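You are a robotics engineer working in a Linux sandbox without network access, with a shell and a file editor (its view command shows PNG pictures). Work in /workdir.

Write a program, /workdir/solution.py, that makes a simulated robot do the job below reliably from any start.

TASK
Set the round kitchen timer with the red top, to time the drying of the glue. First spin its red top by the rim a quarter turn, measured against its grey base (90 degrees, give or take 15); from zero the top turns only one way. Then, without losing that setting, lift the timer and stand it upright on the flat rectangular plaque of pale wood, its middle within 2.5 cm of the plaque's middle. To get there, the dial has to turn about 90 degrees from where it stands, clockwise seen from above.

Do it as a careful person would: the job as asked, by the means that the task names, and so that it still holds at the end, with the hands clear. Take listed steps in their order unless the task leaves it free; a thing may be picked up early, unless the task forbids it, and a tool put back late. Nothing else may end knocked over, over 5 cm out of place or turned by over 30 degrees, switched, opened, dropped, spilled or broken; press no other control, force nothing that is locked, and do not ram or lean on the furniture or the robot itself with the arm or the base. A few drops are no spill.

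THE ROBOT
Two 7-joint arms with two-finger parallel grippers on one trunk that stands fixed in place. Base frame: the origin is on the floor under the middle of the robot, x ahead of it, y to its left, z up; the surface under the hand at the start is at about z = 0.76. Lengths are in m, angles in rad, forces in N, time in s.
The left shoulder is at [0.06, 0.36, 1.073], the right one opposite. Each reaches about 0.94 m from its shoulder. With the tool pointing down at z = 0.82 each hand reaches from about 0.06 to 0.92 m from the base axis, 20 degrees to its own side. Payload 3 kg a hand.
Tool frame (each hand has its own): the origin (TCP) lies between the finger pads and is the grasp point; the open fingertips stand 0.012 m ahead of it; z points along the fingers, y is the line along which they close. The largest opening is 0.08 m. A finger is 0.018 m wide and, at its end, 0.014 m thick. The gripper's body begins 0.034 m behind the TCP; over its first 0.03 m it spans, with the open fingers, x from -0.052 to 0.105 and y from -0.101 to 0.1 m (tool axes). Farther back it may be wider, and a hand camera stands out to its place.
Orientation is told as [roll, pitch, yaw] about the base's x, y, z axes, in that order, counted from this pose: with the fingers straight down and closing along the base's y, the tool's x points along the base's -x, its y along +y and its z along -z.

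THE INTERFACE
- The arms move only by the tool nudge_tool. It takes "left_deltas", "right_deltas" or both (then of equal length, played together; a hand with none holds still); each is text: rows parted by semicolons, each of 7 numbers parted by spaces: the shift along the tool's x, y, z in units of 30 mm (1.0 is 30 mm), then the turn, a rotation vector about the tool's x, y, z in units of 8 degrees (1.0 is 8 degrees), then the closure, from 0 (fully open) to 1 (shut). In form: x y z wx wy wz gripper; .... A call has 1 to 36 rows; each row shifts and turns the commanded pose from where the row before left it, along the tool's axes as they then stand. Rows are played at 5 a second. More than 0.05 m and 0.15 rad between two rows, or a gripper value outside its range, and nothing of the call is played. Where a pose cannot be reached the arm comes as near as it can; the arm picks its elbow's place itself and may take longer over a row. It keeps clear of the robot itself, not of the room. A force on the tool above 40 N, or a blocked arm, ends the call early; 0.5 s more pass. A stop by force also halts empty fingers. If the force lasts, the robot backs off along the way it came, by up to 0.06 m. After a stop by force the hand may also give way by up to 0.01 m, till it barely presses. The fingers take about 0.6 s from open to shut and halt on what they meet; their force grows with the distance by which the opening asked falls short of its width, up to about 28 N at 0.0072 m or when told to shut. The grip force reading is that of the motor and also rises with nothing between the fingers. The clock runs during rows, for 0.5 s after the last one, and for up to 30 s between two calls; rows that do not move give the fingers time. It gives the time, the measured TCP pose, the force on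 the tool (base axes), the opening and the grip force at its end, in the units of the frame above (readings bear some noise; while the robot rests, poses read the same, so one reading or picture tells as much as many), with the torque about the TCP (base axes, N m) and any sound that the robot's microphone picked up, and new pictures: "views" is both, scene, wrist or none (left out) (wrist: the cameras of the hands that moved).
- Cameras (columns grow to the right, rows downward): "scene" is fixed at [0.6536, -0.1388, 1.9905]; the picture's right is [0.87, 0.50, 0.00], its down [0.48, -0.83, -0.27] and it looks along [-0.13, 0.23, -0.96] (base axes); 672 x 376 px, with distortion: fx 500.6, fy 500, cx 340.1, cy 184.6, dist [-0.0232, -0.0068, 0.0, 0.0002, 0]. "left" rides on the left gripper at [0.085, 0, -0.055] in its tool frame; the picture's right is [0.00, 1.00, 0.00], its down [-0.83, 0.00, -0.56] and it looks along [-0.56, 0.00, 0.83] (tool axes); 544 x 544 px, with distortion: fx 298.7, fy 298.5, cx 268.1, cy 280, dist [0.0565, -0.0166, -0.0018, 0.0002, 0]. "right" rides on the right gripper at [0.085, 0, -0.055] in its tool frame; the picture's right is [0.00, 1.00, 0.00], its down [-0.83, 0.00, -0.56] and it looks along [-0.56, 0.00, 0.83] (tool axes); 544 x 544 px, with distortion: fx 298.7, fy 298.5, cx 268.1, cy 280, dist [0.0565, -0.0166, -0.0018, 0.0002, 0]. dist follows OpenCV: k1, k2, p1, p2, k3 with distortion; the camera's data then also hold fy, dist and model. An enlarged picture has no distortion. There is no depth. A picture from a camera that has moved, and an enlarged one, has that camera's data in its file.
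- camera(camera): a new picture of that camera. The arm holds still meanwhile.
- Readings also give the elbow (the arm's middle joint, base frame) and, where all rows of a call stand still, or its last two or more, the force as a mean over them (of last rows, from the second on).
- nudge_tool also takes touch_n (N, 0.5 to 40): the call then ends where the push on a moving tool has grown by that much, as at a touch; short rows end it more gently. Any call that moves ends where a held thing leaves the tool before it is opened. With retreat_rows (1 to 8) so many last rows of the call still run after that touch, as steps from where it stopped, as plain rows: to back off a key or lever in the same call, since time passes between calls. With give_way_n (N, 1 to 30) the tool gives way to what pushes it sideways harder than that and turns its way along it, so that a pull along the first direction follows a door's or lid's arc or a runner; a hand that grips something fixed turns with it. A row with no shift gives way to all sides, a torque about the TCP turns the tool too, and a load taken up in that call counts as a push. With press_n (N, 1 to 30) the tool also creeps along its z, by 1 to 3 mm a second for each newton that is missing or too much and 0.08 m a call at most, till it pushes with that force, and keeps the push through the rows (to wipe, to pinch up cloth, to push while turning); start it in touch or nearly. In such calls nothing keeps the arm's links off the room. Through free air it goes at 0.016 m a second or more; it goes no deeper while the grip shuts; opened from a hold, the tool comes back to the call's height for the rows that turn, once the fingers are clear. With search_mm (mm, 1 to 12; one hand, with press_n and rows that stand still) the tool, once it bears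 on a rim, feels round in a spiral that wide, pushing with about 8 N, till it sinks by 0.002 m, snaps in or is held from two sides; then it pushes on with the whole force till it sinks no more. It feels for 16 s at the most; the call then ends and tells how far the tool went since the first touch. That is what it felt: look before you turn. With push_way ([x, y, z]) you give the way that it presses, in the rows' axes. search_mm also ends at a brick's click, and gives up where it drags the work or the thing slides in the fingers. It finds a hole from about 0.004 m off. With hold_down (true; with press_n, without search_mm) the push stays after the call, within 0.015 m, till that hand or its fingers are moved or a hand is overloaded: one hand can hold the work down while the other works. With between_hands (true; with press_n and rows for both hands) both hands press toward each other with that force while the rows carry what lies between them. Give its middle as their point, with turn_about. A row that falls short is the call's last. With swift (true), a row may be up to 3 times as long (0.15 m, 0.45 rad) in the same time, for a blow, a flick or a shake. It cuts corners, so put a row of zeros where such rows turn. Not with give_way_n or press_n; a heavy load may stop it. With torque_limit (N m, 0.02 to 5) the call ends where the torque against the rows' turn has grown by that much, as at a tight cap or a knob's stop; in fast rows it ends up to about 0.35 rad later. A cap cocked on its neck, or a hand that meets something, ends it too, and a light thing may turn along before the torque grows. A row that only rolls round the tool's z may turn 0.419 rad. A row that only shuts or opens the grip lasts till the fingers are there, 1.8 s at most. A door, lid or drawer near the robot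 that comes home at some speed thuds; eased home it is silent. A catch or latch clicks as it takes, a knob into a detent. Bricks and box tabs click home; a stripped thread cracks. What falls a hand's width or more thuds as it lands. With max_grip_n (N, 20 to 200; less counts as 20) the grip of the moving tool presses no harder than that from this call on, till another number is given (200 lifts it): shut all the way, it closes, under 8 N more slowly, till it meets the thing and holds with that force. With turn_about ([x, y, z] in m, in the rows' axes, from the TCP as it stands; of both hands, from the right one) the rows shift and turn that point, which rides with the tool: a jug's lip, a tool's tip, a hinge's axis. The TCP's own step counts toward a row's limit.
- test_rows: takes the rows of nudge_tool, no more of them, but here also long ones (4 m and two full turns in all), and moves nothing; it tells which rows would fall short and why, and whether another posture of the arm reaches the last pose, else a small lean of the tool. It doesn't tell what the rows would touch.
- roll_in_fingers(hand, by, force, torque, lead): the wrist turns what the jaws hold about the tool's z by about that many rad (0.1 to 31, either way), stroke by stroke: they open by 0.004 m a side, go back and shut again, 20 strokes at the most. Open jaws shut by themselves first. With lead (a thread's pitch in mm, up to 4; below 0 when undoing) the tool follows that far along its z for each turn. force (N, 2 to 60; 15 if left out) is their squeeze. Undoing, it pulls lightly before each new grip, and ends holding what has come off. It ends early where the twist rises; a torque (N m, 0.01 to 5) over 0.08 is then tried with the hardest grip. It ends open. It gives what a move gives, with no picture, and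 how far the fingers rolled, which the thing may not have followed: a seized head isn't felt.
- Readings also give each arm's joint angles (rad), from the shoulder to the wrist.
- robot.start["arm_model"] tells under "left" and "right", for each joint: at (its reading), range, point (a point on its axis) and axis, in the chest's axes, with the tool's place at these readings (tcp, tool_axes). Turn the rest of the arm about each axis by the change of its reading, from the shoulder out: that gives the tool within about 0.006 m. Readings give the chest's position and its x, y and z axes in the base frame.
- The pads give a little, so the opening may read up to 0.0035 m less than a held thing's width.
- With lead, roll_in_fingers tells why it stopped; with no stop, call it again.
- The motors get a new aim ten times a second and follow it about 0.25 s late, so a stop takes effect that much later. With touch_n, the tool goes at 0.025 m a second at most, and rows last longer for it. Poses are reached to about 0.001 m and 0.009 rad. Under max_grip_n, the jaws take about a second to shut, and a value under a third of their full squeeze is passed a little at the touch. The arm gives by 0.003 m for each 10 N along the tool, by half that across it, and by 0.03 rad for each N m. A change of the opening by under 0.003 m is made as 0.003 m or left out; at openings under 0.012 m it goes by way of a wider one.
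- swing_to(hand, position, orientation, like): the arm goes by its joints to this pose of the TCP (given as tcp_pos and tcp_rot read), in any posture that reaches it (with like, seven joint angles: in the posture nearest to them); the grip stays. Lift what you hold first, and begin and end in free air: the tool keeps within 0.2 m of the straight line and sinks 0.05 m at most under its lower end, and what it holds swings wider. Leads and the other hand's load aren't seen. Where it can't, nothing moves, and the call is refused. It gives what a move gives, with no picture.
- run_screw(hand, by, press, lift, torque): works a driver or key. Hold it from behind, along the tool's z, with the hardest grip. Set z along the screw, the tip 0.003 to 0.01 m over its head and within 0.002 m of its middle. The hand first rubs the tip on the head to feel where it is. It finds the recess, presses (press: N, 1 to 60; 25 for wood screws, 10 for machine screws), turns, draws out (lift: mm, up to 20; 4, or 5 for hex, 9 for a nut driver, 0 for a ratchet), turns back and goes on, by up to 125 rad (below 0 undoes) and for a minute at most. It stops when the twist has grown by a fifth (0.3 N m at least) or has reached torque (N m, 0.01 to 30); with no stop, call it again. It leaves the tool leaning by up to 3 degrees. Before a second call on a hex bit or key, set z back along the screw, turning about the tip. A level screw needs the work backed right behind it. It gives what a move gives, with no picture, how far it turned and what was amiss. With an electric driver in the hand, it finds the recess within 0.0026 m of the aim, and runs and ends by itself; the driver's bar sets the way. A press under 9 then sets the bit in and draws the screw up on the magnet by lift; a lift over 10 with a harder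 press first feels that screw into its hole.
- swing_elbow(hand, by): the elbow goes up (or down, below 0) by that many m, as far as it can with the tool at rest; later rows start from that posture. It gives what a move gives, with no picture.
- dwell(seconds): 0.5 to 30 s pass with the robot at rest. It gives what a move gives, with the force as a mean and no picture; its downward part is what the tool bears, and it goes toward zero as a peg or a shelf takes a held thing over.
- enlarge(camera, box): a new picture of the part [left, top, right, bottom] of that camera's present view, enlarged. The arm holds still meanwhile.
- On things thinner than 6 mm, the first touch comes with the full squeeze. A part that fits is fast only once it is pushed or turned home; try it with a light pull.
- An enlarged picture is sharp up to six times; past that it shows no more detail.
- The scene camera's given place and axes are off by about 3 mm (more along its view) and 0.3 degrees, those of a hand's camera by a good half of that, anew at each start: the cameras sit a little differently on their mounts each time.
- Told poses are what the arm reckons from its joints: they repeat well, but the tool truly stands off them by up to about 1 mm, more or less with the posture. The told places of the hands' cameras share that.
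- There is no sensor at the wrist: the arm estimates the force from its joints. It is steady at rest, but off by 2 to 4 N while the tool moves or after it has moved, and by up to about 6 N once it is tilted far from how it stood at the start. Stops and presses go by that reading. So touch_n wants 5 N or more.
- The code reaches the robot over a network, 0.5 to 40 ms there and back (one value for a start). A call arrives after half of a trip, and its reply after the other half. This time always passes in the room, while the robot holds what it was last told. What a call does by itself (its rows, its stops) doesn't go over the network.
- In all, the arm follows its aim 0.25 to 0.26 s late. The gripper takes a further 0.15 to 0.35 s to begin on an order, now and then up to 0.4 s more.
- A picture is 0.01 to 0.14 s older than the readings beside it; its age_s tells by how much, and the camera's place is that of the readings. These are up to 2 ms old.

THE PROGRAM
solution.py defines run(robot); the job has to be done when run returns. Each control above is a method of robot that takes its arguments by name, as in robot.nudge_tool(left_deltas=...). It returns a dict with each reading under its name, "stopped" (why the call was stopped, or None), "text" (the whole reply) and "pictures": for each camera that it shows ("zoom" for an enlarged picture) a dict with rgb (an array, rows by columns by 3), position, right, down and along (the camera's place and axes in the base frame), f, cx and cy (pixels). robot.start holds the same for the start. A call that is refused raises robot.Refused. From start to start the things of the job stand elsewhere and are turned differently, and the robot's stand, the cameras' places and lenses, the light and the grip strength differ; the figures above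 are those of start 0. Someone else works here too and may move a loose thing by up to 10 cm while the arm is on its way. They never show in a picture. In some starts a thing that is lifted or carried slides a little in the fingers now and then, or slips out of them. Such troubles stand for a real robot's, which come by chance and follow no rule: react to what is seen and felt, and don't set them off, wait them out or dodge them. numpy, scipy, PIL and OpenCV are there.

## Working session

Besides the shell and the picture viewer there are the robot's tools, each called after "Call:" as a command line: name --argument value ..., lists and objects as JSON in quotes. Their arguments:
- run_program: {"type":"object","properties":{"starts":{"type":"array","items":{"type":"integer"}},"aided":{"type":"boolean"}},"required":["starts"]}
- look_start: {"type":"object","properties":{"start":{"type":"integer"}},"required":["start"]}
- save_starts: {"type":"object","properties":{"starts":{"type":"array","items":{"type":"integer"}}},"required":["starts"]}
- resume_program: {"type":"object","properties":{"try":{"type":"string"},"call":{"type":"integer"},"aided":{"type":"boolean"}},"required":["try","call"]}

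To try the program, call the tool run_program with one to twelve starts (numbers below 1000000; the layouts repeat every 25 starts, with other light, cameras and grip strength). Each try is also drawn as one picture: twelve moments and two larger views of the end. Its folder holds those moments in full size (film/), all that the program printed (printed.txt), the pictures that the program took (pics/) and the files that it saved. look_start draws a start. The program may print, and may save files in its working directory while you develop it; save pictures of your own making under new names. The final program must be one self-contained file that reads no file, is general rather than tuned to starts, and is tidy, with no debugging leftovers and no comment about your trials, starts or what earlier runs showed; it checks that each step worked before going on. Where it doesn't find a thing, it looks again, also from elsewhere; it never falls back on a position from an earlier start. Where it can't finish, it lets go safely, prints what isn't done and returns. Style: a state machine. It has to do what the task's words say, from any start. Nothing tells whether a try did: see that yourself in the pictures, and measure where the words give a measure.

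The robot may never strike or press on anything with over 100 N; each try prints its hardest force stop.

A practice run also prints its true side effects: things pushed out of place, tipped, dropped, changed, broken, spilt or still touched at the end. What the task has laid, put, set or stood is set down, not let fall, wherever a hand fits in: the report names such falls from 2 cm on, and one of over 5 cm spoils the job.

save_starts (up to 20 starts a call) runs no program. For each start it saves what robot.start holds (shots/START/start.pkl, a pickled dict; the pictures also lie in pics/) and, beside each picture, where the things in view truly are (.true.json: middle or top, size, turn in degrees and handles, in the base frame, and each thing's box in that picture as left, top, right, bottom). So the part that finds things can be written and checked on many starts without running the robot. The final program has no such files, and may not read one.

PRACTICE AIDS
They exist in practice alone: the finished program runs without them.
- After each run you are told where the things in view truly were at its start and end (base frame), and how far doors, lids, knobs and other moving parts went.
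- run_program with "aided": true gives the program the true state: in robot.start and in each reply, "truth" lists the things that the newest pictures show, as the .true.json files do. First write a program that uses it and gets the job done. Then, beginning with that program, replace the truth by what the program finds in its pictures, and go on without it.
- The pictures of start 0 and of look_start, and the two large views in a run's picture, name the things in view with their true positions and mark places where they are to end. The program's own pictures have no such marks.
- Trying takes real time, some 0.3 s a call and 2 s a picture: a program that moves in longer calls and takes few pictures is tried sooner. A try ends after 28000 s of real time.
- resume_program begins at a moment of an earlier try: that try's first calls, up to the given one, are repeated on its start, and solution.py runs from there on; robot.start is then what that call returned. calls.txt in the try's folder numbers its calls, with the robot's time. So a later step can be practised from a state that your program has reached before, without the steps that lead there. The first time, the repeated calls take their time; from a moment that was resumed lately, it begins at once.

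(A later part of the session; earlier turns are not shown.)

Call:
run_program --starts '[400,401,402,403,404,405,406,407,408,409,410,411]' --aided false

```text
start 400: the program ran to its end; ended at 63 s after 62 calls; force stops 0; side effects: none; picture: runs/027_start400/film.png
truly, at the start (base frame, m): dial middle [0.581, 0.292, 0.808], turned to 0.0 degrees (shut 0.0, open 355.0); kitchen timer middle [0.581, 0.292, 0.777], turned -124.0 degrees; wooden plaque middle [0.465, -0.042, 0.764], turned 173.0 degrees; wooden craft stick middle [0.76, 0.105, 0.761], turned -4.0 degrees; sanding block middle [0.83, -0.18, 0.775], turned 0.0 degrees; large wooden heart middle [0.909, 0.04, 0.761], turned -85.0 degrees; low spacer block middle [0.763, 0.401, 0.768], turned -97.0 degrees; glass mixing mat middle [0.763, 0.268, 0.762], turned -90.0 degrees; art brush middle [0.97, -0.05, 0.765], turned 0.0 degrees; art brush middle [0.97, -0.078, 0.765], turned 0.0 degrees; art brush middle [0.97, -0.106, 0.765], turned 0.0 degrees; pen cap middle [0.944, 0.16, 0.765], turned -180.0 degrees; vintage label card middle [0.82, 0.462, 0.76], turned -91.0 degrees; sponge middle [1.0, -0.185, 0.776]; black fine-liner pen middle [0.943, 0.215, 0.765], turned -180.0 degrees
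truly, at the end (base frame, m): dial middle [0.465, -0.042, 0.817], turned to 90.6 degrees (shut 0.0, open 355.0); kitchen timer middle [0.465, -0.042, 0.786], turned -130.0 degrees; wooden plaque middle [0.465, -0.043, 0.764], turned 173.0 degrees; wooden craft stick middle [0.76, 0.105, 0.761], turned -4.0 degrees; sanding block middle [0.83, -0.18, 0.775], turned 0.0 degrees
truly, parts that move: dial turns from 0 (shut) to 355 (open) degrees: 0 at the start, 0 to 92.6 on the way, 90.6 at the end
Done: the dial reads 91 degrees, and the timer stands 2 mm from the middle of the plaque.

start 401: the program ran to its end; ended at 84 s after 65 calls; force stops 0; side effects: none; picture: runs/027_start401/film.png
truly, at the start (base frame, m): dial middle [0.461, 0.021, 0.808], turned to 0.0 degrees (shut 0.0, open 355.0); kitchen timer middle [0.461, 0.021, 0.777], turned 163.0 degrees; wooden plaque middle [0.468, -0.149, 0.764], turned 132.0 degrees; sanding block middle [0.73, -0.23, 0.775], turned 0.0 degrees; glass mixing mat middle [0.663, 0.218, 0.762], turned -90.0 degrees; wooden craft stick middle [0.66, 0.055, 0.761], turned -4.0 degrees; low spacer block middle [0.663, 0.351, 0.768], turned -97.0 degrees; sponge middle [0.9, -0.235, 0.776]; art brush middle [0.87, -0.156, 0.765], turned 0.0 degrees; piece of cream muslin middle [0.927, -0.543, 0.86], its own corners [[0.858, -0.439, 0.861], [0.852, -0.637, 0.861], [0.99, -0.644, 0.861], [0.997, -0.447, 0.861]], 100% lying open; art brush middle [0.87, -0.128, 0.765], turned 0.0 degrees; art brush middle [0.87, -0.1, 0.765], turned 0.0 degrees; vintage label card middle [0.72, 0.412, 0.76], turned -91.0 degrees; sprig of pearl buds middle [0.8, 0.324, 0.765], turned -90.0 degrees; black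 fine-liner pen middle [0.843, 0.165, 0.765], turned 180.0 degrees
truly, at the end (base frame, m): dial middle [0.468, -0.152, 0.817], turned to 93.9 degrees (shut 0.0, open 355.0); kitchen timer middle [0.468, -0.152, 0.786], turned 159.0 degrees; wooden plaque middle [0.469, -0.149, 0.764], turned 132.0 degrees; sanding block middle [0.73, -0.23, 0.775], turned 0.0 degrees; wooden craft stick middle [0.66, 0.055, 0.761], turned -4.0 degrees; large wooden heart middle [0.809, -0.01, 0.761], turned -85.0 degrees; art brush middle [0.87, -0.156, 0.765], turned 0.0 degrees; art brush middle [0.87, -0.128, 0.765], turned 0.0 degrees
truly, parts that move: dial turns from 0 (shut) to 355 (open) degrees: 0 at the start, 0 to 98.7 on the way, 93.9 at the end
Done: the dial reads 95 degrees, and the timer stands 2 mm from the middle of the plaque.

start 402: the program ran to its end; ended at 76 s after 61 calls; force stops 0; side effects: none; picture: runs/027_start402/film.png
truly, at the start (base frame, m): dial middle [0.513, 0.145, 0.808], turned to 0.0 degrees (shut 0.0, open 355.0); kitchen timer middle [0.513, 0.145, 0.777], turned 24.0 degrees; wooden plaque middle [0.526, -0.094, 0.764], turned 141.0 degrees; sanding block middle [0.83, -0.23, 0.775], turned 0.0 degrees; low spacer block middle [0.763, 0.351, 0.768], turned -97.0 degrees; glass mixing mat middle [0.763, 0.218, 0.762], turned -90.0 degrees; vintage label card middle [0.82, 0.411, 0.76], turned -91.0 degrees
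truly, at the end (base frame, m): dial middle [0.524, -0.093, 0.817], turned to 91.1 degrees (shut 0.0, open 355.0); kitchen timer middle [0.524, -0.093, 0.786], turned 16.0 degrees; wooden plaque middle [0.526, -0.095, 0.764], turned 141.0 degrees; wooden craft stick middle [0.76, 0.055, 0.761], turned -4.0 degrees; sanding block middle [0.83, -0.23, 0.775], turned 0.0 degrees; glass mixing mat middle [0.763, 0.218, 0.762], turned -90.0 degrees
truly, parts that move: dial turns from 0 (shut) to 355 (open) degrees: 0 at the start, 0 to 94.7 on the way, 91.1 at the end
Done: the dial reads 92 degrees, and the timer stands 2 mm from the middle of the plaque.

start 403: the program ran to its end; ended at 74 s after 66 calls; force stops 0; side effects: none; picture: runs/027_start403/film.png
truly, at the start (base frame, m): dial middle [0.402, 0.185, 0.808], turned to 0.0 degrees (shut 0.0, open 355.0); kitchen timer middle [0.402, 0.185, 0.777], turned -136.0 degrees; wooden plaque middle [0.577, -0.124, 0.764], turned 33.0 degrees; low spacer block middle [0.713, 0.401, 0.768], turned -97.0 degrees; wooden craft stick middle [0.71, 0.105, 0.761], turned -4.0 degrees; sanding block middle [0.78, -0.18, 0.775], turned 0.0 degrees; glass mixing mat middle [0.713, 0.268, 0.762], turned -90.0 degrees; vintage label card middle [0.77, 0.462, 0.76], turned -91.0 degrees; coral ranunculus middle [0.806, 0.505, 0.777], turned -90.0 degrees; white daisy middle [0.817, 0.475, 0.769], turned -90.0 degrees
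truly, at the end (base frame, m): dial middle [0.575, -0.123, 0.817], turned to 89.3 degrees (shut 0.0, open 355.0); kitchen timer middle [0.575, -0.123, 0.786], turned -148.0 degrees; wooden plaque middle [0.577, -0.124, 0.764], turned 33.0 degrees; sanding block middle [0.78, -0.18, 0.775], turned 0.0 degrees; wooden craft stick middle [0.71, 0.105, 0.761], turned -4.0 degrees; large wooden heart middle [0.859, 0.04, 0.761], turned -85.0 degrees; art brush middle [0.92, -0.106, 0.765], turned 0.0 degrees; art brush middle [0.92, -0.078, 0.765], turned 0.0 degrees; art brush middle [0.92, -0.05, 0.765], turned 0.0 degrees; sponge middle [0.95, -0.185, 0.776]
truly, parts that move: dial turns from 0 (shut) to 355 (open) degrees: 0 at the start, 0 to 92.2 on the way, 89.3 at the end
Done: the dial reads 90 degrees, and the timer stands 2 mm from the middle of the plaque.

start 404: the program ran to its end; ended at 77 s after 64 calls; force stops 0; side effects: none; picture: runs/027_start404/film.png
truly, at the start (base frame, m): dial middle [0.472, 0.03, 0.808], turned to 0.0 degrees (shut 0.0, open 355.0); kitchen timer middle [0.472, 0.03, 0.777], turned 158.0 degrees; wooden plaque middle [0.545, -0.099, 0.764], turned 54.0 degrees; glass mixing mat middle [0.713, 0.218, 0.762], turned -90.0 degrees; wooden craft stick middle [0.71, 0.055, 0.761], turned -4.0 degrees; low spacer block middle [0.713, 0.351, 0.768], turned -97.0 degrees; sanding block middle [0.78, -0.23, 0.775], turned 0.0 degrees; vintage label card middle [0.77, 0.412, 0.76], turned -91.0 degrees; sprig of pearl buds middle [0.85, 0.324, 0.765], turned -90.0 degrees; black fine-liner pen middle [0.893, 0.165, 0.765], turned 180.0 degrees; pen cap middle [0.894, 0.11, 0.765], turned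 180.0 degrees; rolled paper rose middle [0.869, 0.331, 0.768], turned -90.0 degrees; white daisy middle [0.817, 0.425, 0.769], turned -90.0 degrees; peach daisy middle [0.896, 0.304, 0.784], turned -90.0 degrees; coral ranunculus middle [0.806, 0.455, 0.777], turned -90.0 degrees; large wooden heart middle [0.859, -0.01, 0.761], turned -85.0 degrees
truly, at the end (base frame, m): dial middle [0.544, -0.099, 0.817], turned to 93.1 degrees (shut 0.0, open 355.0); kitchen timer middle [0.544, -0.099, 0.786], turned 152.0 degrees; wooden plaque middle [0.545, -0.099, 0.764], turned 54.0 degrees; wooden craft stick middle [0.71, 0.055, 0.761], turned -4.0 degrees; sanding block middle [0.78, -0.23, 0.775], turned 0.0 degrees; large wooden heart middle [0.859, -0.01, 0.761], turned -85.0 degrees; glass mixing mat middle [0.713, 0.218, 0.762], turned -90.0 degrees; art brush middle [0.92, -0.128, 0.765], turned 0.0 degrees; art brush middle [0.92, -0.1, 0.765], turned 0.0 degrees; art brush middle [0.92, -0.156, 0.765], turned 0.0 degrees
truly, parts that move: dial turns from 0 (shut) to 355 (open) degrees: 0 at the start, 0 to 96.9 on the way, 93.1 at the end
Done: the dial reads 94 degrees, and the timer stands 3 mm from the middle of the plaque.

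start 405: the program ran to its end; ended at 68 s after 60 calls; force stops 0; side effects: none; picture: runs/027_start405/film.png
truly, at the start (base frame, m): dial middle [0.495, 0.313, 0.808], turned to 0.0 degrees (shut 0.0, open 355.0); kitchen timer middle [0.495, 0.313, 0.777], turned -137.0 degrees; wooden plaque middle [0.553, -0.072, 0.764], turned 14.0 degrees; wooden craft stick middle [0.76, 0.105, 0.761], turned -4.0 degrees; low spacer block middle [0.763, 0.401, 0.768], turned -97.0 degrees; sanding block middle [0.83, -0.18, 0.775], turned 0.0 degrees
truly, at the end (base frame, m): dial middle [0.551, -0.071, 0.817], turned to 96.5 degrees (shut 0.0, open 355.0); kitchen timer middle [0.551, -0.071, 0.786], turned -141.0 degrees; wooden plaque middle [0.554, -0.073, 0.764], turned 14.0 degrees; wooden craft stick middle [0.76, 0.105, 0.761], turned -4.0 degrees; sanding block middle [0.83, -0.18, 0.775], turned 0.0 degrees; large wooden heart middle [0.909, 0.04, 0.761], turned -85.0 degrees; glass mixing mat middle [0.763, 0.268, 0.762], turned -90.0 degrees
truly, parts that move: dial turns from 0 (shut) to 355 (open) degrees: 0 at the start, 0 to 98.9 on the way, 96.5 at the end
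Done: the dial reads 97 degrees, and the timer stands 4 mm from the middle of the plaque.

start 406: the program ran to its end; ended at 64 s after 60 calls; force stops 0; side effects: none; picture: runs/027_start406/film.png
truly, at the start (base frame, m): dial middle [0.494, 0.307, 0.808], turned to 0.0 degrees (shut 0.0, open 355.0); kitchen timer middle [0.494, 0.307, 0.777], turned -177.0 degrees; wooden plaque middle [0.525, -0.037, 0.764], turned 36.0 degrees; wooden craft stick middle [0.66, 0.105, 0.761], turned -4.0 degrees; large wooden heart middle [0.809, 0.04, 0.761], turned -85.0 degrees; sanding block middle [0.73, -0.18, 0.775], turned 0.0 degrees; glass mixing mat middle [0.663, 0.268, 0.762], turned -90.0 degrees; pen cap middle [0.844, 0.16, 0.765], turned -180.0 degrees; low spacer block middle [0.663, 0.401, 0.768], turned -97.0 degrees; art brush middle [0.87, -0.05, 0.765], turned 0.0 degrees; art brush middle [0.87, -0.078, 0.765], turned 0.0 degrees; black fine-liner pen middle [0.843, 0.215, 0.765], turned -180.0 degrees; art brush middle [0.87, -0.106, 0.765], turned 0.0 degrees; tin of gilding wax middle [0.92, 0.1, 0.768], turned -90.0 degrees; vintage label card middle [0.72, 0.462, 0.76], turned -91.0 degrees; sponge middle [0.9, -0.185, 0.776]
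truly, at the end (base frame, m): dial middle [0.522, -0.035, 0.817], turned to 96.2 degrees (shut 0.0, open 355.0); kitchen timer middle [0.522, -0.035, 0.786], turned 179.0 degrees; wooden plaque middle [0.525, -0.037, 0.764], turned 36.0 degrees; wooden craft stick middle [0.66, 0.105, 0.761], turned -4.0 degrees; sanding block middle [0.73, -0.18, 0.775], turned 0.0 degrees; large wooden heart middle [0.809, 0.04, 0.761], turned -85.0 degrees; glass mixing mat middle [0.663, 0.268, 0.762], turned -90.0 degrees; art brush middle [0.87, -0.05, 0.765], turned 0.0 degrees; art brush middle [0.87, -0.078, 0.765], turned 0.0 degrees; art brush middle [0.87, -0.106, 0.765], turned 0.0 degrees; pen cap middle [0.844, 0.16, 0.765], turned -180.0 degrees; sponge middle [0.9, -0.185, 0.776]; black fine-liner pen middle [0.843, 0.215, 0.765], turned -180.0 degrees; tin of gilding wax middle [0.92, 0.1, 0.768], turned -90.0 degrees
truly, parts that move: dial turns from 0 (shut) to 355 (open) degrees: 0 at the start, 0 to 99.4 on the way, 96.2 at the end
Done: the dial reads 97 degrees, and the timer stands 5 mm from the middle of the plaque.

start 407: the program ran to its end; ended at 81 s after 76 calls; force stops 0; side effects: none; picture: runs/027_start407/film.png
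truly, at the start (base frame, m): dial middle [0.533, 0.218, 0.808], turned to 0.0 degrees (shut 0.0, open 355.0); kitchen timer middle [0.533, 0.218, 0.777], turned -31.0 degrees; wooden plaque middle [0.633, -0.05, 0.764], turned -32.0 degrees; wooden craft stick middle [0.76, 0.055, 0.761], turned -4.0 degrees; sanding block middle [0.83, -0.23, 0.775], turned 0.0 degrees; low spacer block middle [0.763, 0.351, 0.768], turned -97.0 degrees; glass mixing mat middle [0.763, 0.218, 0.762], turned -90.0 degrees; large wooden heart middle [0.909, -0.01, 0.761], turned -85.0 degrees
truly, at the end (base frame, m): dial middle [0.631, -0.047, 0.817], turned to 96.7 degrees (shut 0.0, open 355.0); kitchen timer middle [0.631, -0.047, 0.786], turned -27.0 degrees; wooden plaque middle [0.633, -0.05, 0.764], turned -32.0 degrees; wooden craft stick middle [0.76, 0.055, 0.761], turned -4.0 degrees; sanding block middle [0.83, -0.23, 0.775], turned 0.0 degrees; glass mixing mat middle [0.763, 0.218, 0.762], turned -90.0 degrees; large wooden heart middle [0.909, -0.01, 0.761], turned -85.0 degrees; pen cap middle [0.944, 0.11, 0.765], turned -180.0 degrees; art brush middle [0.97, -0.1, 0.765], turned 0.0 degrees; art brush middle [0.97, -0.128, 0.765], turned 0.0 degrees; art brush middle [0.97, -0.156, 0.765], turned 0.0 degrees; black fine-liner pen middle [0.943, 0.165, 0.765], turned -180.0 degrees
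truly, parts that move: dial turns from 0 (shut) to 355 (open) degrees: 0 at the start, 0 to 99.9 on the way, 96.7 at the end
Done: the dial reads 97 degrees, and the timer stands 2 mm from the middle of the plaque.

start 408: the program ran to its end; ended at 56 s after 57 calls; force stops 0; side effects: none; picture: runs/027_start408/film.png
truly, at the start (base frame, m): dial middle [0.46, 0.198, 0.808], turned to 0.0 degrees (shut 0.0, open 355.0); kitchen timer middle [0.46, 0.198, 0.777], turned 36.0 degrees; wooden plaque middle [0.584, -0.134, 0.764], turned 132.0 degrees; sanding block middle [0.78, -0.23, 0.775], turned 0.0 degrees; wooden craft stick middle [0.71, 0.055, 0.761], turned -4.0 degrees; low spacer block middle [0.713, 0.351, 0.768], turned -97.0 degrees; large wooden heart middle [0.859, -0.01, 0.761], turned -85.0 degrees; glass mixing mat middle [0.713, 0.218, 0.762], turned -90.0 degrees; art brush middle [0.92, -0.156, 0.765], turned 0.0 degrees; art brush middle [0.92, -0.128, 0.765], turned 0.0 degrees; art brush middle [0.92, -0.1, 0.765], turned 0.0 degrees; vintage label card middle [0.77, 0.412, 0.76], turned -91.0 degrees; sponge middle [0.95, -0.235, 0.776]
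truly, at the end (base frame, m): dial middle [0.584, -0.137, 0.817], turned to 93.7 degrees (shut 0.0, open 355.0); kitchen timer middle [0.584, -0.137, 0.786], turned 30.0 degrees; wooden plaque middle [0.584, -0.134, 0.764], turned 132.0 degrees; sanding block middle [0.78, -0.23, 0.775], turned 0.0 degrees; wooden craft stick middle [0.71, 0.055, 0.761], turned -4.0 degrees; large wooden heart middle [0.859, -0.01, 0.761], turned -85.0 degrees; art brush middle [0.92, -0.156, 0.765], turned 0.0 degrees; art brush middle [0.92, -0.128, 0.765], turned 0.0 degrees; art brush middle [0.92, -0.1, 0.765], turned 0.0 degrees; sponge middle [0.95, -0.235, 0.776]; glass mixing mat middle [0.713, 0.218, 0.762], turned -90.0 degrees; pen cap middle [0.894, 0.11, 0.765], turned 180.0 degrees
truly, parts that move: dial turns from 0 (shut) to 355 (open) degrees: 0 at the start, 0 to 96 on the way, 93.7 at the end
Done: the dial reads 94 degrees, and the timer stands 1 mm from the middle of the plaque.

start 409: the program ran to its end; ended at 63 s after 59 calls; force stops 0; side effects: none; picture: runs/027_start409/film.png
truly, at the start (base frame, m): dial middle [0.468, -0.007, 0.808], turned to 0.0 degrees (shut 0.0, open 355.0); kitchen timer middle [0.468, -0.007, 0.777], turned -83.0 degrees; wooden plaque middle [0.561, 0.057, 0.764], turned 89.0 degrees; low spacer block middle [0.763, 0.351, 0.768], turned -97.0 degrees; glass mixing mat middle [0.763, 0.218, 0.762], turned -90.0 degrees; sanding block middle [0.83, -0.23, 0.775], turned 0.0 degrees; vintage label card middle [0.82, 0.411, 0.76], turned -91.0 degrees; wooden craft stick middle [0.76, 0.055, 0.761], turned -4.0 degrees; white daisy middle [0.867, 0.425, 0.769], turned -90.0 degrees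; coral ranunculus middle [0.856, 0.455, 0.777], turned -90.0 degrees; sprig of pearl buds middle [0.9, 0.324, 0.765], turned -90.0 degrees; rolled paper rose middle [0.919, 0.331, 0.768], turned -90.0 degrees; peach daisy middle [0.946, 0.304, 0.784], turned -90.0 degrees; white rosebud middle [0.946, 0.342, 0.774], turned -90.0 degrees; black fine-liner pen middle [0.943, 0.165, 0.765], turned 180.0 degrees; peach daisy middle [0.948, 0.418, 0.777], turned -90.0 degrees
truly, at the end (base frame, m): dial middle [0.559, 0.055, 0.817], turned to 97.6 degrees (shut 0.0, open 355.0); kitchen timer middle [0.559, 0.055, 0.786], turned -85.0 degrees; wooden plaque middle [0.562, 0.056, 0.764], turned 89.0 degrees; wooden craft stick middle [0.76, 0.055, 0.761], turned -4.0 degrees; glass mixing mat middle [0.763, 0.218, 0.762], turned -90.0 degrees; low spacer block middle [0.763, 0.351, 0.768], turned -97.0 degrees; large wooden heart middle [0.909, -0.01, 0.761], turned -85.0 degrees; pen cap middle [0.944, 0.11, 0.765], turned 180.0 degrees; black fine-liner pen middle [0.943, 0.165, 0.765], turned 180.0 degrees; sanding block middle [0.83, -0.23, 0.775], turned 0.0 degrees
truly, parts that move: dial turns from 0 (shut) to 355 (open) degrees: 0 at the start, 0 to 100.6 on the way, 97.6 at the end
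Done: the dial reads 98 degrees, and the timer stands 3 mm from the middle of the plaque.

start 410: the program ran to its end; ended at 97 s after 79 calls; force stops 0; side effects: none; picture: runs/027_start410/film.png
truly, at the start (base frame, m): dial middle [0.462, 0.213, 0.808], turned to 0.0 degrees (shut 0.0, open 355.0); kitchen timer middle [0.462, 0.213, 0.777], turned -145.0 degrees; wooden plaque middle [0.65, -0.14, 0.764], turned -44.0 degrees; glass mixing mat middle [0.763, 0.268, 0.762], turned -90.0 degrees; sanding block middle [0.83, -0.18, 0.775], turned 0.0 degrees; low spacer block middle [0.763, 0.401, 0.768], turned -97.0 degrees; wooden craft stick middle [0.76, 0.105, 0.761], turned -4.0 degrees; vintage label card middle [0.82, 0.462, 0.76], turned -91.0 degrees; white daisy middle [0.867, 0.475, 0.769], turned -90.0 degrees; coral ranunculus middle [0.856, 0.505, 0.777], turned -90.0 degrees; sprig of pearl buds middle [0.9, 0.374, 0.765], turned -90.0 degrees; rolled paper rose middle [0.919, 0.381, 0.768], turned -90.0 degrees
truly, at the end (base frame, m): dial middle [0.649, -0.141, 0.817], turned to 95.7 degrees (shut 0.0, open 355.0); kitchen timer middle [0.649, -0.141, 0.786], turned -151.0 degrees; wooden plaque middle [0.65, -0.14, 0.764], turned -44.0 degrees; sanding block middle [0.83, -0.18, 0.775], turned 0.0 degrees; wooden craft stick middle [0.76, 0.105, 0.761], turned -4.0 degrees; large wooden heart middle [0.909, 0.04, 0.761], turned -85.0 degrees; art brush middle [0.97, -0.106, 0.765], turned 0.0 degrees; art brush middle [0.97, -0.078, 0.765], turned 0.0 degrees; sponge middle [1.0, -0.185, 0.776]; art brush middle [0.97, -0.05, 0.765], turned 0.0 degrees
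truly, parts that move: dial turns from 0 (shut) to 355 (open) degrees: 0 at the start, 0 to 99.4 on the way, 95.7 at the end
Done: the dial reads 96 degrees, and the timer stands 4 mm from the middle of the plaque.

start 411: the program ran to its end; ended at 67 s after 67 calls; force stops 0; side effects: none; picture: runs/027_start411/film.png
truly, at the start (base frame, m): dial middle [0.46, 0.143, 0.808], turned to 0.0 degrees (shut 0.0, open 355.0); kitchen timer middle [0.46, 0.143, 0.777], turned -164.0 degrees; wooden plaque middle [0.426, -0.049, 0.764], turned -88.0 degrees; low spacer block middle [0.713, 0.351, 0.768], turned -97.0 degrees; vintage label card middle [0.77, 0.412, 0.76], turned -91.0 degrees; glass mixing mat middle [0.713, 0.218, 0.762], turned -90.0 degrees; coral ranunculus middle [0.806, 0.455, 0.777], turned -90.0 degrees; white daisy middle [0.817, 0.425, 0.769], turned -90.0 degrees; wooden craft stick middle [0.71, 0.055, 0.761], turned -4.0 degrees; sprig of pearl buds middle [0.85, 0.324, 0.765], turned -90.0 degrees; tall support block middle [0.804, 0.639, 0.853], turned -90.0 degrees; rolled paper rose middle [0.869, 0.331, 0.768], turned -90.0 degrees; peach daisy middle [0.898, 0.418, 0.777], turned -90.0 degrees; white rosebud middle [0.896, 0.342, 0.774], turned -90.0 degrees; sanding block middle [0.78, -0.23, 0.775], turned 0.0 degrees; peach daisy middle [0.896, 0.304, 0.784], turned -90.0 degrees
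truly, at the end (base frame, m): dial middle [0.424, -0.049, 0.817], turned to 92.2 degrees (shut 0.0, open 355.0); kitchen timer middle [0.424, -0.049, 0.786], turned -171.0 degrees; wooden plaque middle [0.426, -0.05, 0.764], turned -88.0 degrees; wooden craft stick middle [0.71, 0.055, 0.761], turned -4.0 degrees; glass mixing mat middle [0.713, 0.218, 0.762], turned -90.0 degrees; sanding block middle [0.78, -0.23, 0.775], turned 0.0 degrees
truly, parts that move: dial turns from 0 (shut) to 355 (open) degrees: 0 at the start, 0 to 95.2 on the way, 92.2 at the end
Done: the dial reads 93 degrees, and the timer stands 3 mm from the middle of the plaque.
```

Call:
run_program --starts '[412,413,414,415,416,417,418,419,420,421,422,423]' --aided false

```text
start 412: the program ran to its end; ended at 90 s after 79 calls; force stops 0; side effects: none; picture: runs/028_start412/film.png
truly, at the start (base frame, m): dial middle [0.64, 0.031, 0.808], turned to 0.0 degrees (shut 0.0, open 355.0); kitchen timer middle [0.64, 0.031, 0.777], turned 28.0 degrees; wooden plaque middle [0.468, 0.032, 0.764], turned 57.0 degrees; low spacer block middle [0.763, 0.351, 0.768], turned -97.0 degrees; sanding block middle [0.83, -0.23, 0.775], turned 0.0 degrees; glass mixing mat middle [0.763, 0.218, 0.762], turned -90.0 degrees; vintage label card middle [0.82, 0.412, 0.76], turned -91.0 degrees; coral ranunculus middle [0.856, 0.455, 0.777], turned -90.0 degrees; white daisy middle [0.867, 0.425, 0.769], turned -90.0 degrees; wooden craft stick middle [0.76, 0.055, 0.761], turned -4.0 degrees; sprig of pearl buds middle [0.9, 0.324, 0.765], turned -90.0 degrees; rolled paper rose middle [0.919, 0.331, 0.768], turned -90.0 degrees
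truly, at the end (base frame, m): dial middle [0.464, 0.032, 0.817], turned to 91.9 degrees (shut 0.0, open 355.0); kitchen timer middle [0.464, 0.032, 0.786], turned 22.0 degrees; wooden plaque middle [0.468, 0.032, 0.764], turned 57.0 degrees; wooden craft stick middle [0.76, 0.055, 0.761], turned -4.0 degrees; glass mixing mat middle [0.763, 0.218, 0.762], turned -90.0 degrees
truly, parts that move: dial turns from 0 (shut) to 355 (open) degrees: 0 at the start, 0 to 97.1 on the way, 91.9 at the end
Done: the dial reads 93 degrees, and the timer stands 4 mm from the middle of the plaque.

start 413: the program ran to its end; ended at 65 s after 63 calls; force stops 0; side effects: none; picture: runs/028_start413/film.png
truly, at the start (base frame, m): dial middle [0.487, 0.284, 0.808], turned to 0.0 degrees (shut 0.0, open 355.0); kitchen timer middle [0.487, 0.284, 0.777], turned 162.0 degrees; wooden plaque middle [0.426, -0.028, 0.764], turned 124.0 degrees; wooden craft stick middle [0.71, 0.055, 0.761], turned -4.0 degrees; large wooden heart middle [0.859, -0.01, 0.761], turned -85.0 degrees; sanding block middle [0.78, -0.23, 0.775], turned 0.0 degrees; glass mixing mat middle [0.713, 0.218, 0.762], turned -90.0 degrees; pen cap middle [0.894, 0.11, 0.765], turned -180.0 degrees; art brush middle [0.92, -0.1, 0.765], turned 0.0 degrees; art brush middle [0.92, -0.128, 0.765], turned 0.0 degrees; low spacer block middle [0.713, 0.351, 0.768], turned -97.0 degrees; black fine-liner pen middle [0.893, 0.165, 0.765], turned -180.0 degrees; art brush middle [0.92, -0.156, 0.765], turned 0.0 degrees; tin of gilding wax middle [0.97, 0.05, 0.768], turned -90.0 degrees; vintage label card middle [0.77, 0.412, 0.76], turned -91.0 degrees; sponge middle [0.95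, -0.235, 0.776]
truly, at the end (base frame, m): dial middle [0.426, -0.027, 0.817], turned to 94.8 degrees (shut 0.0, open 355.0); kitchen timer middle [0.426, -0.027, 0.786], turned 156.0 degrees; wooden plaque middle [0.426, -0.028, 0.764], turned 124.0 degrees; wooden craft stick middle [0.71, 0.055, 0.761], turned -4.0 degrees; glass mixing mat middle [0.713, 0.218, 0.762], turned -90.0 degrees
truly, parts that move: dial turns from 0 (shut) to 355 (open) degrees: 0 at the start, 0 to 97.3 on the way, 94.8 at the end
Done: the dial reads 95 degrees, and the timer stands 0 mm from the middle of the plaque.

start 414: the program ran to its end; ended at 56 s after 57 calls; force stops 0; side effects: none; picture: runs/028_start414/film.png
truly, at the start (base frame, m): dial middle [0.527, 0.111, 0.808], turned to 0.0 degrees (shut 0.0, open 355.0); kitchen timer middle [0.527, 0.111, 0.777], turned -70.0 degrees; wooden plaque middle [0.475, -0.176, 0.764], turned 5.0 degrees; low spacer block middle [0.713, 0.301, 0.768], turned -97.0 degrees; glass mixing mat middle [0.713, 0.168, 0.762], turned -90.0 degrees; vintage label card middle [0.77, 0.362, 0.76], turned -91.0 degrees; coral ranunculus middle [0.806, 0.405, 0.777], turned -90.0 degrees; white daisy middle [0.817, 0.375, 0.769], turned -90.0 degrees; wooden craft stick middle [0.71, 0.005, 0.761], turned -4.0 degrees; sprig of pearl buds middle [0.85, 0.274, 0.765], turned -90.0 degrees; rolled paper rose middle [0.869, 0.281, 0.768], turned -90.0 degrees; sanding block middle [0.78, -0.28, 0.775], turned 0.0 degrees; tall support block middle [0.805, 0.589, 0.853], turned -90.0 degrees; white rosebud middle [0.896, 0.292, 0.774], turned -90.0 degrees; peach daisy middle [0.898, 0.368, 0.777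], turned -90.0 degrees; peach daisy middle [0.896, 0.254, 0.784], turned -90.0 degrees
truly, at the end (base frame, m): dial middle [0.474, -0.178, 0.817], turned to 97.4 degrees (shut 0.0, open 355.0); kitchen timer middle [0.474, -0.178, 0.786], turned -73.0 degrees; wooden plaque middle [0.476, -0.176, 0.764], turned 5.0 degrees; wooden craft stick middle [0.71, 0.005, 0.761], turned -4.0 degrees; sanding block middle [0.78, -0.28, 0.775], turned 0.0 degrees
truly, parts that move: dial turns from 0 (shut) to 355 (open) degrees: 0 at the start, 0 to 99.5 on the way, 97.4 at the end
Done: the dial reads 98 degrees, and the timer stands 3 mm from the middle of the plaque.

start 415: the program ran to its end; ended at 69 s after 67 calls; force stops 0; side effects: none; picture: runs/028_start415/film.png
truly, at the start (base frame, m): dial middle [0.54, 0.098, 0.808], turned to 0.0 degrees (shut 0.0, open 355.0); kitchen timer middle [0.54, 0.098, 0.777], turned -88.0 degrees; wooden plaque middle [0.52, -0.083, 0.764], turned 56.0 degrees; sanding block middle [0.78, -0.18, 0.775], turned 0.0 degrees; glass mixing mat middle [0.713, 0.268, 0.762], turned -90.0 degrees; wooden craft stick middle [0.71, 0.105, 0.761], turned -4.0 degrees; sponge middle [0.95, -0.185, 0.776]; low spacer block middle [0.713, 0.401, 0.768], turned -97.0 degrees; art brush middle [0.92, -0.106, 0.765], turned 0.0 degrees; piece of cream muslin middle [0.978, -0.493, 0.86], its own corners [[0.908, -0.389, 0.861], [0.902, -0.587, 0.861], [1.04, -0.594, 0.861], [1.047, -0.397, 0.861]], 100% lying open; art brush middle [0.92, -0.078, 0.765], turned 0.0 degrees
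truly, at the end (base frame, m): dial middle [0.519, -0.079, 0.817], turned to 96.1 degrees (shut 0.0, open 355.0); kitchen timer middle [0.519, -0.079, 0.786], turned -91.0 degrees; wooden plaque middle [0.52, -0.083, 0.764], turned 56.0 degrees; wooden craft stick middle [0.71, 0.105, 0.761], turned -4.0 degrees; sanding block middle [0.78, -0.18, 0.775], turned 0.0 degrees; large wooden heart middle [0.859, 0.04, 0.761], turned -85.0 degrees; glass mixing mat middle [0.713, 0.268, 0.762], turned -90.0 degrees; art brush middle [0.92, -0.05, 0.765], turned 0.0 degrees; art brush middle [0.92, -0.078, 0.765], turned 0.0 degrees; art brush middle [0.92, -0.106, 0.765], turned 0.0 degrees
truly, parts that move: dial turns from 0 (shut) to 355 (open) degrees: 0 at the start, 0 to 99.4 on the way, 96.1 at the end
Done: the dial reads 97 degrees, and the timer stands 3 mm from the middle of the plaque.

start 416: the program ran to its end; ended at 73 s after 61 calls; force stops 0; side effects: none; picture: runs/028_start416/film.png
truly, at the start (base frame, m): dial middle [0.549, -0.093, 0.808], turned to 0.0 degrees (shut 0.0, open 355.0); kitchen timer middle [0.549, -0.093, 0.777], turned 126.0 degrees; wooden plaque middle [0.441, -0.248, 0.764], turned 54.0 degrees; sanding block middle [0.78, -0.28, 0.775], turned 0.0 degrees; wooden craft stick middle [0.71, 0.005, 0.761], turned -4.0 degrees
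truly, at the end (base frame, m): dial middle [0.438, -0.249, 0.817], turned to 98.2 degrees (shut 0.0, open 355.0); kitchen timer middle [0.438, -0.249, 0.786], turned 125.0 degrees; wooden plaque middle [0.441, -0.248, 0.764], turned 54.0 degrees; sanding block middle [0.78, -0.28, 0.775], turned 0.0 degrees; wooden craft stick middle [0.71, 0.005, 0.761], turned -4.0 degrees
truly, parts that move: dial turns from 0 (shut) to 355 (open) degrees: 0 at the start, 0 to 102.1 on the way, 98.2 at the end
Done: the dial reads 99 degrees, and the timer stands 3 mm from the middle of the plaque.

start 417: the program ran to its end; ended at 65 s after 67 calls; force stops 0; side effects: none; picture: runs/028_start417/film.png
truly, at the start (base frame, m): dial middle [0.541, 0.092, 0.808], turned to 0.0 degrees (shut 0.0, open 355.0); kitchen timer middle [0.541, 0.092, 0.777], turned -78.0 degrees; wooden plaque middle [0.566, -0.044, 0.764], turned 130.0 degrees; sanding block middle [0.73, -0.23, 0.775], turned 0.0 degrees; low spacer block middle [0.663, 0.351, 0.768], turned -97.0 degrees; vintage label card middle [0.72, 0.412, 0.76], turned -91.0 degrees; glass mixing mat middle [0.663, 0.218, 0.762], turned -90.0 degrees; coral ranunculus middle [0.756, 0.455, 0.777], turned -90.0 degrees; wooden craft stick middle [0.66, 0.055, 0.761], turned -4.0 degrees; white daisy middle [0.767, 0.425, 0.769], turned -90.0 degrees; art brush middle [0.87, -0.156, 0.765], turned 0.0 degrees; large wooden heart middle [0.809, -0.01, 0.761], turned -85.0 degrees; art brush middle [0.87, -0.128, 0.765], turned 0.0 degrees; art brush middle [0.87, -0.1, 0.765], turned 0.0 degrees; sponge middle [0.9, -0.235, 0.776]; sprig of pearl buds middle [0.8, 0.324, 0.765], turned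 -90.0 degrees
truly, at the end (base frame, m): dial middle [0.565, -0.045, 0.817], turned to 98.2 degrees (shut 0.0, open 355.0); kitchen timer middle [0.565, -0.045, 0.786], turned -79.0 degrees; wooden plaque middle [0.566, -0.045, 0.764], turned 130.0 degrees; wooden craft stick middle [0.66, 0.055, 0.761], turned -4.0 degrees; sanding block middle [0.73, -0.23, 0.775], turned 0.0 degrees; large wooden heart middle [0.809, -0.01, 0.761], turned -85.0 degrees; glass mixing mat middle [0.663, 0.218, 0.762], turned -90.0 degrees; pen cap middle [0.844, 0.11, 0.765], turned 180.0 degrees; art brush middle [0.87, -0.1, 0.765], turned 0.0 degrees; art brush middle [0.87, -0.128, 0.765], turned 0.0 degrees; black fine-liner pen middle [0.843, 0.165, 0.765], turned 180.0 degrees; art brush middle [0.87, -0.156, 0.765], turned 0.0 degrees; tin of gilding wax middle [0.92, 0.05, 0.768], turned -90.0 degrees; low spacer block middle [0.663, 0.351, 0.768], turned -97.0 degrees; sponge middle [0.9, -0.235, 0.776]
truly, parts that move: dial turns from 0 (shut) to 355 (open) degrees: 0 at the start, 0 to 100.8 on the way, 98.2 at the end
Done: the dial reads 99 degrees, and the timer stands 1 mm from the middle of the plaque.

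start 418: the program ran to its end; ended at 78 s after 67 calls; force stops 0; side effects: none; picture: runs/028_start418/film.png
truly, at the start (base frame, m): dial middle [0.653, -0.021, 0.808], turned to 0.0 degrees (shut 0.0, open 355.0); kitchen timer middle [0.653, -0.021, 0.777], turned 104.0 degrees; wooden plaque middle [0.604, -0.239, 0.764], turned 16.0 degrees; glass mixing mat middle [0.763, 0.168, 0.762], turned -90.0 degrees; low spacer block middle [0.763, 0.301, 0.768], turned -97.0 degrees; wooden craft stick middle [0.76, 0.005, 0.761], turned -4.0 degrees; sanding block middle [0.83, -0.28, 0.775], turned 0.0 degrees; vintage label card middle [0.82, 0.361, 0.76], turned -91.0 degrees; sprig of pearl buds middle [0.9, 0.274, 0.765], turned -90.0 degrees; white daisy middle [0.867, 0.375, 0.769], turned -90.0 degrees; coral ranunculus middle [0.856, 0.405, 0.777], turned -90.0 degrees; rolled paper rose middle [0.919, 0.281, 0.768], turned -90.0 degrees; peach daisy middle [0.946, 0.254, 0.784], turned -90.0 degrees; white rosebud middle [0.946, 0.292, 0.774], turned -90.0 degrees; black fine-liner pen middle [0.943, 0.115, 0.765], turned 180.0 degrees; pen cap middle [0.944, 0.06, 0.765], turned 180.0 degrees
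truly, at the end (base frame, m): dial middle [0.602, -0.238, 0.817], turned to 94.5 degrees (shut 0.0, open 355.0); kitchen timer middle [0.602, -0.238, 0.786], turned 106.0 degrees; wooden plaque middle [0.604, -0.239, 0.764], turned 16.0 degrees; sanding block middle [0.83, -0.28, 0.775], turned 0.0 degrees; wooden craft stick middle [0.76, 0.005, 0.761], turned -4.0 degrees; large wooden heart middle [0.909, -0.06, 0.761], turned -85.0 degrees; art brush middle [0.97, -0.206, 0.765], turned 0.0 degrees
truly, parts that move: dial turns from 0 (shut) to 355 (open) degrees: 0 at the start, 0 to 98.6 on the way, 94.5 at the end
Done: the dial reads 96 degrees, and the timer stands 2 mm from the middle of the plaque.

start 419: the program ran to its end; ended at 82 s after 63 calls; force stops 0; side effects: none; picture: runs/028_start419/film.png
truly, at the start (base frame, m): dial middle [0.57, 0.228, 0.808], turned to 0.0 degrees (shut 0.0, open 355.0); kitchen timer middle [0.57, 0.228, 0.777], turned 62.0 degrees; wooden plaque middle [0.426, -0.125, 0.764], turned 134.0 degrees; sanding block middle [0.78, -0.23, 0.775], turned 0.0 degrees; low spacer block middle [0.713, 0.351, 0.768], turned -97.0 degrees; wooden craft stick middle [0.71, 0.055, 0.761], turned -4.0 degrees; glass mixing mat middle [0.713, 0.218, 0.762], turned -90.0 degrees; large wooden heart middle [0.859, -0.01, 0.761], turned -85.0 degrees; art brush middle [0.92, -0.156, 0.765], turned 0.0 degrees; art brush middle [0.92, -0.128, 0.765], turned 0.0 degrees; art brush middle [0.92, -0.1, 0.765], turned 0.0 degrees; vintage label card middle [0.77, 0.412, 0.76], turned -91.0 degrees; sponge middle [0.95, -0.235, 0.776]; coral ranunculus middle [0.806, 0.455, 0.777], turned -90.0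 degrees; white daisy middle [0.817, 0.425, 0.769], turned -90.0 degrees
truly, at the end (base frame, m): dial middle [0.425, -0.125, 0.817], turned to 88.4 degrees (shut 0.0, open 355.0); kitchen timer middle [0.425, -0.125, 0.786], turned 52.0 degrees; wooden plaque middle [0.427, -0.126, 0.764], turned 134.0 degrees; wooden craft stick middle [0.71, 0.055, 0.761], turned -4.0 degrees; sanding block middle [0.78, -0.23, 0.775], turned 0.0 degrees
truly, parts that move: dial turns from 0 (shut) to 355 (open) degrees: 0 at the start, 0 to 92.7 on the way, 88.4 at the end
Done: the dial reads 89 degrees, and the timer stands 1 mm from the middle of the plaque.

start 420: the program ran to its end; ended at 63 s after 60 calls; force stops 0; side effects: none; picture: runs/028_start420/film.png
truly, at the start (base frame, m): dial middle [0.522, 0.205, 0.808], turned to 0.0 degrees (shut 0.0, open 355.0); kitchen timer middle [0.522, 0.205, 0.777], turned -1.0 degrees; wooden plaque middle [0.568, -0.172, 0.764], turned 30.0 degrees; sanding block middle [0.78, -0.23, 0.775], turned 0.0 degrees; wooden craft stick middle [0.71, 0.055, 0.761], turned -4.0 degrees; large wooden heart middle [0.859, -0.01, 0.761], turned -85.0 degrees; art brush middle [0.92, -0.128, 0.765], turned 0.0 degrees; art brush middle [0.92, -0.156, 0.765], turned 0.0 degrees; art brush middle [0.92, -0.1, 0.765], turned 0.0 degrees; glass mixing mat middle [0.713, 0.218, 0.762], turned -90.0 degrees; sponge middle [0.95, -0.235, 0.776]; low spacer block middle [0.713, 0.351, 0.768], turned -97.0 degrees; pen cap middle [0.894, 0.11, 0.765], turned 180.0 degrees; tin of gilding wax middle [0.97, 0.05, 0.768], turned -90.0 degrees; vintage label card middle [0.77, 0.412, 0.76], turned -91.0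 degrees; black fine-liner pen middle [0.893, 0.165, 0.765], turned 180.0 degrees
truly, at the end (base frame, m): dial middle [0.567, -0.172, 0.817], turned to 98.2 degrees (shut 0.0, open 355.0); kitchen timer middle [0.567, -0.172, 0.786], turned -1.0 degrees; wooden plaque middle [0.568, -0.172, 0.764], turned 30.0 degrees; sanding block middle [0.78, -0.23, 0.775], turned 0.0 degrees; wooden craft stick middle [0.71, 0.055, 0.761], turned -4.0 degrees; large wooden heart middle [0.859, -0.01, 0.761], turned -85.0 degrees; art brush middle [0.92, -0.156, 0.765], turned 0.0 degrees; art brush middle [0.92, -0.128, 0.765], turned 0.0 degrees; art brush middle [0.92, -0.1, 0.765], turned 0.0 degrees; sponge middle [0.95, -0.235, 0.776]
truly, parts that move: dial turns from 0 (shut) to 355 (open) degrees: 0 at the start, 0 to 100.8 on the way, 98.2 at the end
Done: the dial reads 99 degrees, and the timer stands 1 mm from the middle of the plaque.

start 421: the program ran to its end; ended at 103 s after 77 calls; force stops 0; side effects: none; picture: runs/028_start421/film.png
truly, at the start (base frame, m): dial middle [0.454, -0.089, 0.808], turned to 0.0 degrees (shut 0.0, open 355.0); kitchen timer middle [0.454, -0.089, 0.777], turned 151.0 degrees; wooden plaque middle [0.588, -0.251, 0.764], turned 84.0 degrees; wooden craft stick middle [0.71, 0.005, 0.761], turned -4.0 degrees; glass mixing mat middle [0.713, 0.168, 0.762], turned -90.0 degrees; low spacer block middle [0.713, 0.301, 0.768], turned -97.0 degrees; sanding block middle [0.78, -0.28, 0.775], turned 0.0 degrees
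truly, at the end (base frame, m): dial middle [0.589, -0.251, 0.817], turned to 91.0 degrees (shut 0.0, open 355.0); kitchen timer middle [0.589, -0.251, 0.786], turned 151.0 degrees; wooden plaque middle [0.589, -0.251, 0.764], turned 84.0 degrees; sanding block middle [0.78, -0.28, 0.775], turned 0.0 degrees; wooden craft stick middle [0.71, 0.005, 0.761], turned -4.0 degrees; art brush middle [0.92, -0.206, 0.765], turned 0.0 degrees; large wooden heart middle [0.859, -0.06, 0.761], turned -85.0 degrees; sponge middle [0.95, -0.285, 0.776]; art brush middle [0.92, -0.178, 0.765], turned 0.0 degrees; art brush middle [0.92, -0.15, 0.765], turned 0.0 degrees
truly, parts that move: dial turns from 0 (shut) to 355 (open) degrees: 0 at the start, 0 to 102.3 on the way, 91 at the end
Done: the dial reads 92 degrees, and the timer stands 3 mm from the middle of the plaque.

start 422: the program ran to its end; ended at 99 s after 85 calls; force stops 0; side effects: none; picture: runs/028_start422/film.png
truly, at the start (base frame, m): dial middle [0.5, 0.299, 0.808], turned to 0.0 degrees (shut 0.0, open 355.0); kitchen timer middle [0.5, 0.299, 0.777], turned 12.0 degrees; wooden plaque middle [0.43, -0.165, 0.764], turned -76.0 degrees; low spacer block middle [0.663, 0.351, 0.768], turned -97.0 degrees; wooden craft stick middle [0.66, 0.055, 0.761], turned -4.0 degrees; glass mixing mat middle [0.663, 0.218, 0.762], turned -90.0 degrees; vintage label card middle [0.72, 0.412, 0.76], turned -91.0 degrees; sanding block middle [0.73, -0.23, 0.775], turned 0.0 degrees; coral ranunculus middle [0.756, 0.455, 0.777], turned -90.0 degrees; white daisy middle [0.767, 0.425, 0.769], turned -90.0 degrees; sprig of pearl buds middle [0.8, 0.324, 0.765], turned -90.0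 degrees; rolled paper rose middle [0.819, 0.331, 0.768], turned -90.0 degrees; large wooden heart middle [0.809, -0.01, 0.761], turned -85.0 degrees; tall support block middle [0.755, 0.639, 0.853], turned -90.0 degrees; white rosebud middle [0.846, 0.342, 0.774], turned -90.0 degrees; peach daisy middle [0.848, 0.418, 0.777], turned -90.0 degrees
truly, at the end (base frame, m): dial middle [0.428, -0.165, 0.817], turned to 90.8 degrees (shut 0.0, open 355.0); kitchen timer middle [0.428, -0.165, 0.786], turned 10.0 degrees; wooden plaque middle [0.43, -0.166, 0.764], turned -76.0 degrees; wooden craft stick middle [0.66, 0.055, 0.761], turned -4.0 degrees; sanding block middle [0.73, -0.23, 0.775], turned 0.0 degrees
truly, parts that move: dial turns from 0 (shut) to 355 (open) degrees: 0 at the start, 0 to 96.8 on the way, 90.8 at the end
Done: the dial reads 92 degrees, and the timer stands 2 mm from the middle of the plaque.

start 423: the program ran to its end; ended at 76 s after 71 calls; force stops 0; side effects: none; picture: runs/028_start423/film.png
truly, at the start (base frame, m): dial middle [0.656, -0.087, 0.808], turned to 0.0 degrees (shut 0.0, open 355.0); kitchen timer middle [0.656, -0.087, 0.777], turned 48.0 degrees; wooden plaque middle [0.504, -0.156, 0.764], turned -90.0 degrees; wooden craft stick middle [0.76, 0.055, 0.761], turned -4.0 degrees; glass mixing mat middle [0.763, 0.218, 0.762], turned -90.0 degrees; low spacer block middle [0.763, 0.351, 0.768], turned -97.0 degrees; pen cap middle [0.944, 0.11, 0.765], turned 180.0 degrees; black fine-liner pen middle [0.943, 0.165, 0.765], turned 180.0 degrees; large wooden heart middle [0.909, -0.01, 0.761], turned -85.0 degrees; sprig of pearl buds middle [0.9, 0.324, 0.765], turned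 -90.0 degrees; vintage label card middle [0.82, 0.411, 0.76], turned -91.0 degrees; sanding block middle [0.83, -0.23, 0.775], turned 0.0 degrees; peach daisy middle [0.946, 0.304, 0.784], turned -90.0 degrees; white daisy middle [0.867, 0.425, 0.769], turned -90.0 degrees
truly, at the end (base frame, m): dial middle [0.505, -0.157, 0.817], turned to 89.6 degrees (shut 0.0, open 355.0); kitchen timer middle [0.505, -0.157, 0.786], turned 45.0 degrees; wooden plaque middle [0.504, -0.156, 0.764], turned -90.0 degrees; sanding block middle [0.83, -0.23, 0.775], turned 0.0 degrees; wooden craft stick middle [0.76, 0.055, 0.761], turned -4.0 degrees
truly, parts that move: dial turns from 0 (shut) to 355 (open) degrees: 0 at the start, 0 to 102.4 on the way, 89.6 at the end
Done: the dial reads 91 degrees, and the timer stands 2 mm from the middle of the plaque.
```

Call:
run_program --starts '[424]' --aided false

```text
start 424: the program ran to its end; ended at 80 s after 61 calls; force stops 0; side effects: none; picture: runs/029_start424/film.png
truly, at the start (base frame, m): dial middle [0.357, 0.061, 0.808], turned to 0.0 degrees (shut 0.0, open 355.0); kitchen timer middle [0.357, 0.061, 0.777], turned -173.0 degrees; wooden plaque middle [0.503, -0.128, 0.764], turned -35.0 degrees; sanding block middle [0.73, -0.23, 0.775], turned 0.0 degrees; low spacer block middle [0.663, 0.351, 0.768], turned -97.0 degrees; glass mixing mat middle [0.663, 0.218, 0.762], turned -90.0 degrees; vintage label card middle [0.72, 0.412, 0.76], turned -91.0 degrees; white daisy middle [0.767, 0.425, 0.769], turned -90.0 degrees; coral ranunculus middle [0.756, 0.455, 0.777], turned -90.0 degrees; sprig of pearl buds middle [0.8, 0.324, 0.765], turned -90.0 degrees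; wooden craft stick middle [0.66, 0.055, 0.761], turned -4.0 degrees; rolled paper rose middle [0.819, 0.331, 0.768], turned -90.0 degrees; peach daisy middle [0.846, 0.304, 0.784], turned -90.0 degrees; white rosebud middle [0.846, 0.342, 0.774], turned -90.0 degrees; sponge middle [0.9, -0.235, 0.776]; art brush middle [0.87, -0.156, 0.765], turned 0.0 degrees
truly, at the end (base frame, m): dial middle [0.501, -0.129, 0.817], turned to 84.9 degrees (shut 0.0, open 355.0); kitchen timer middle [0.501, -0.129, 0.786], turned 174.0 degrees; wooden plaque middle [0.504, -0.128, 0.764], turned -35.0 degrees; wooden craft stick middle [0.66, 0.055, 0.761], turned -4.0 degrees; large wooden heart middle [0.809, -0.01, 0.761], turned -85.0 degrees; art brush middle [0.87, -0.128, 0.765], turned 0.0 degrees; art brush middle [0.87, -0.156, 0.765], turned 0.0 degrees; art brush middle [0.87, -0.1, 0.765], turned 0.0 degrees; glass mixing mat middle [0.663, 0.218, 0.762], turned -90.0 degrees
truly, parts that move: dial turns from 0 (shut) to 355 (open) degrees: 0 at the start, 0 to 89.5 on the way, 84.9 at the end
Done: the dial reads 86 degrees, and the timer stands 6 mm from the middle of the plaque.
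```

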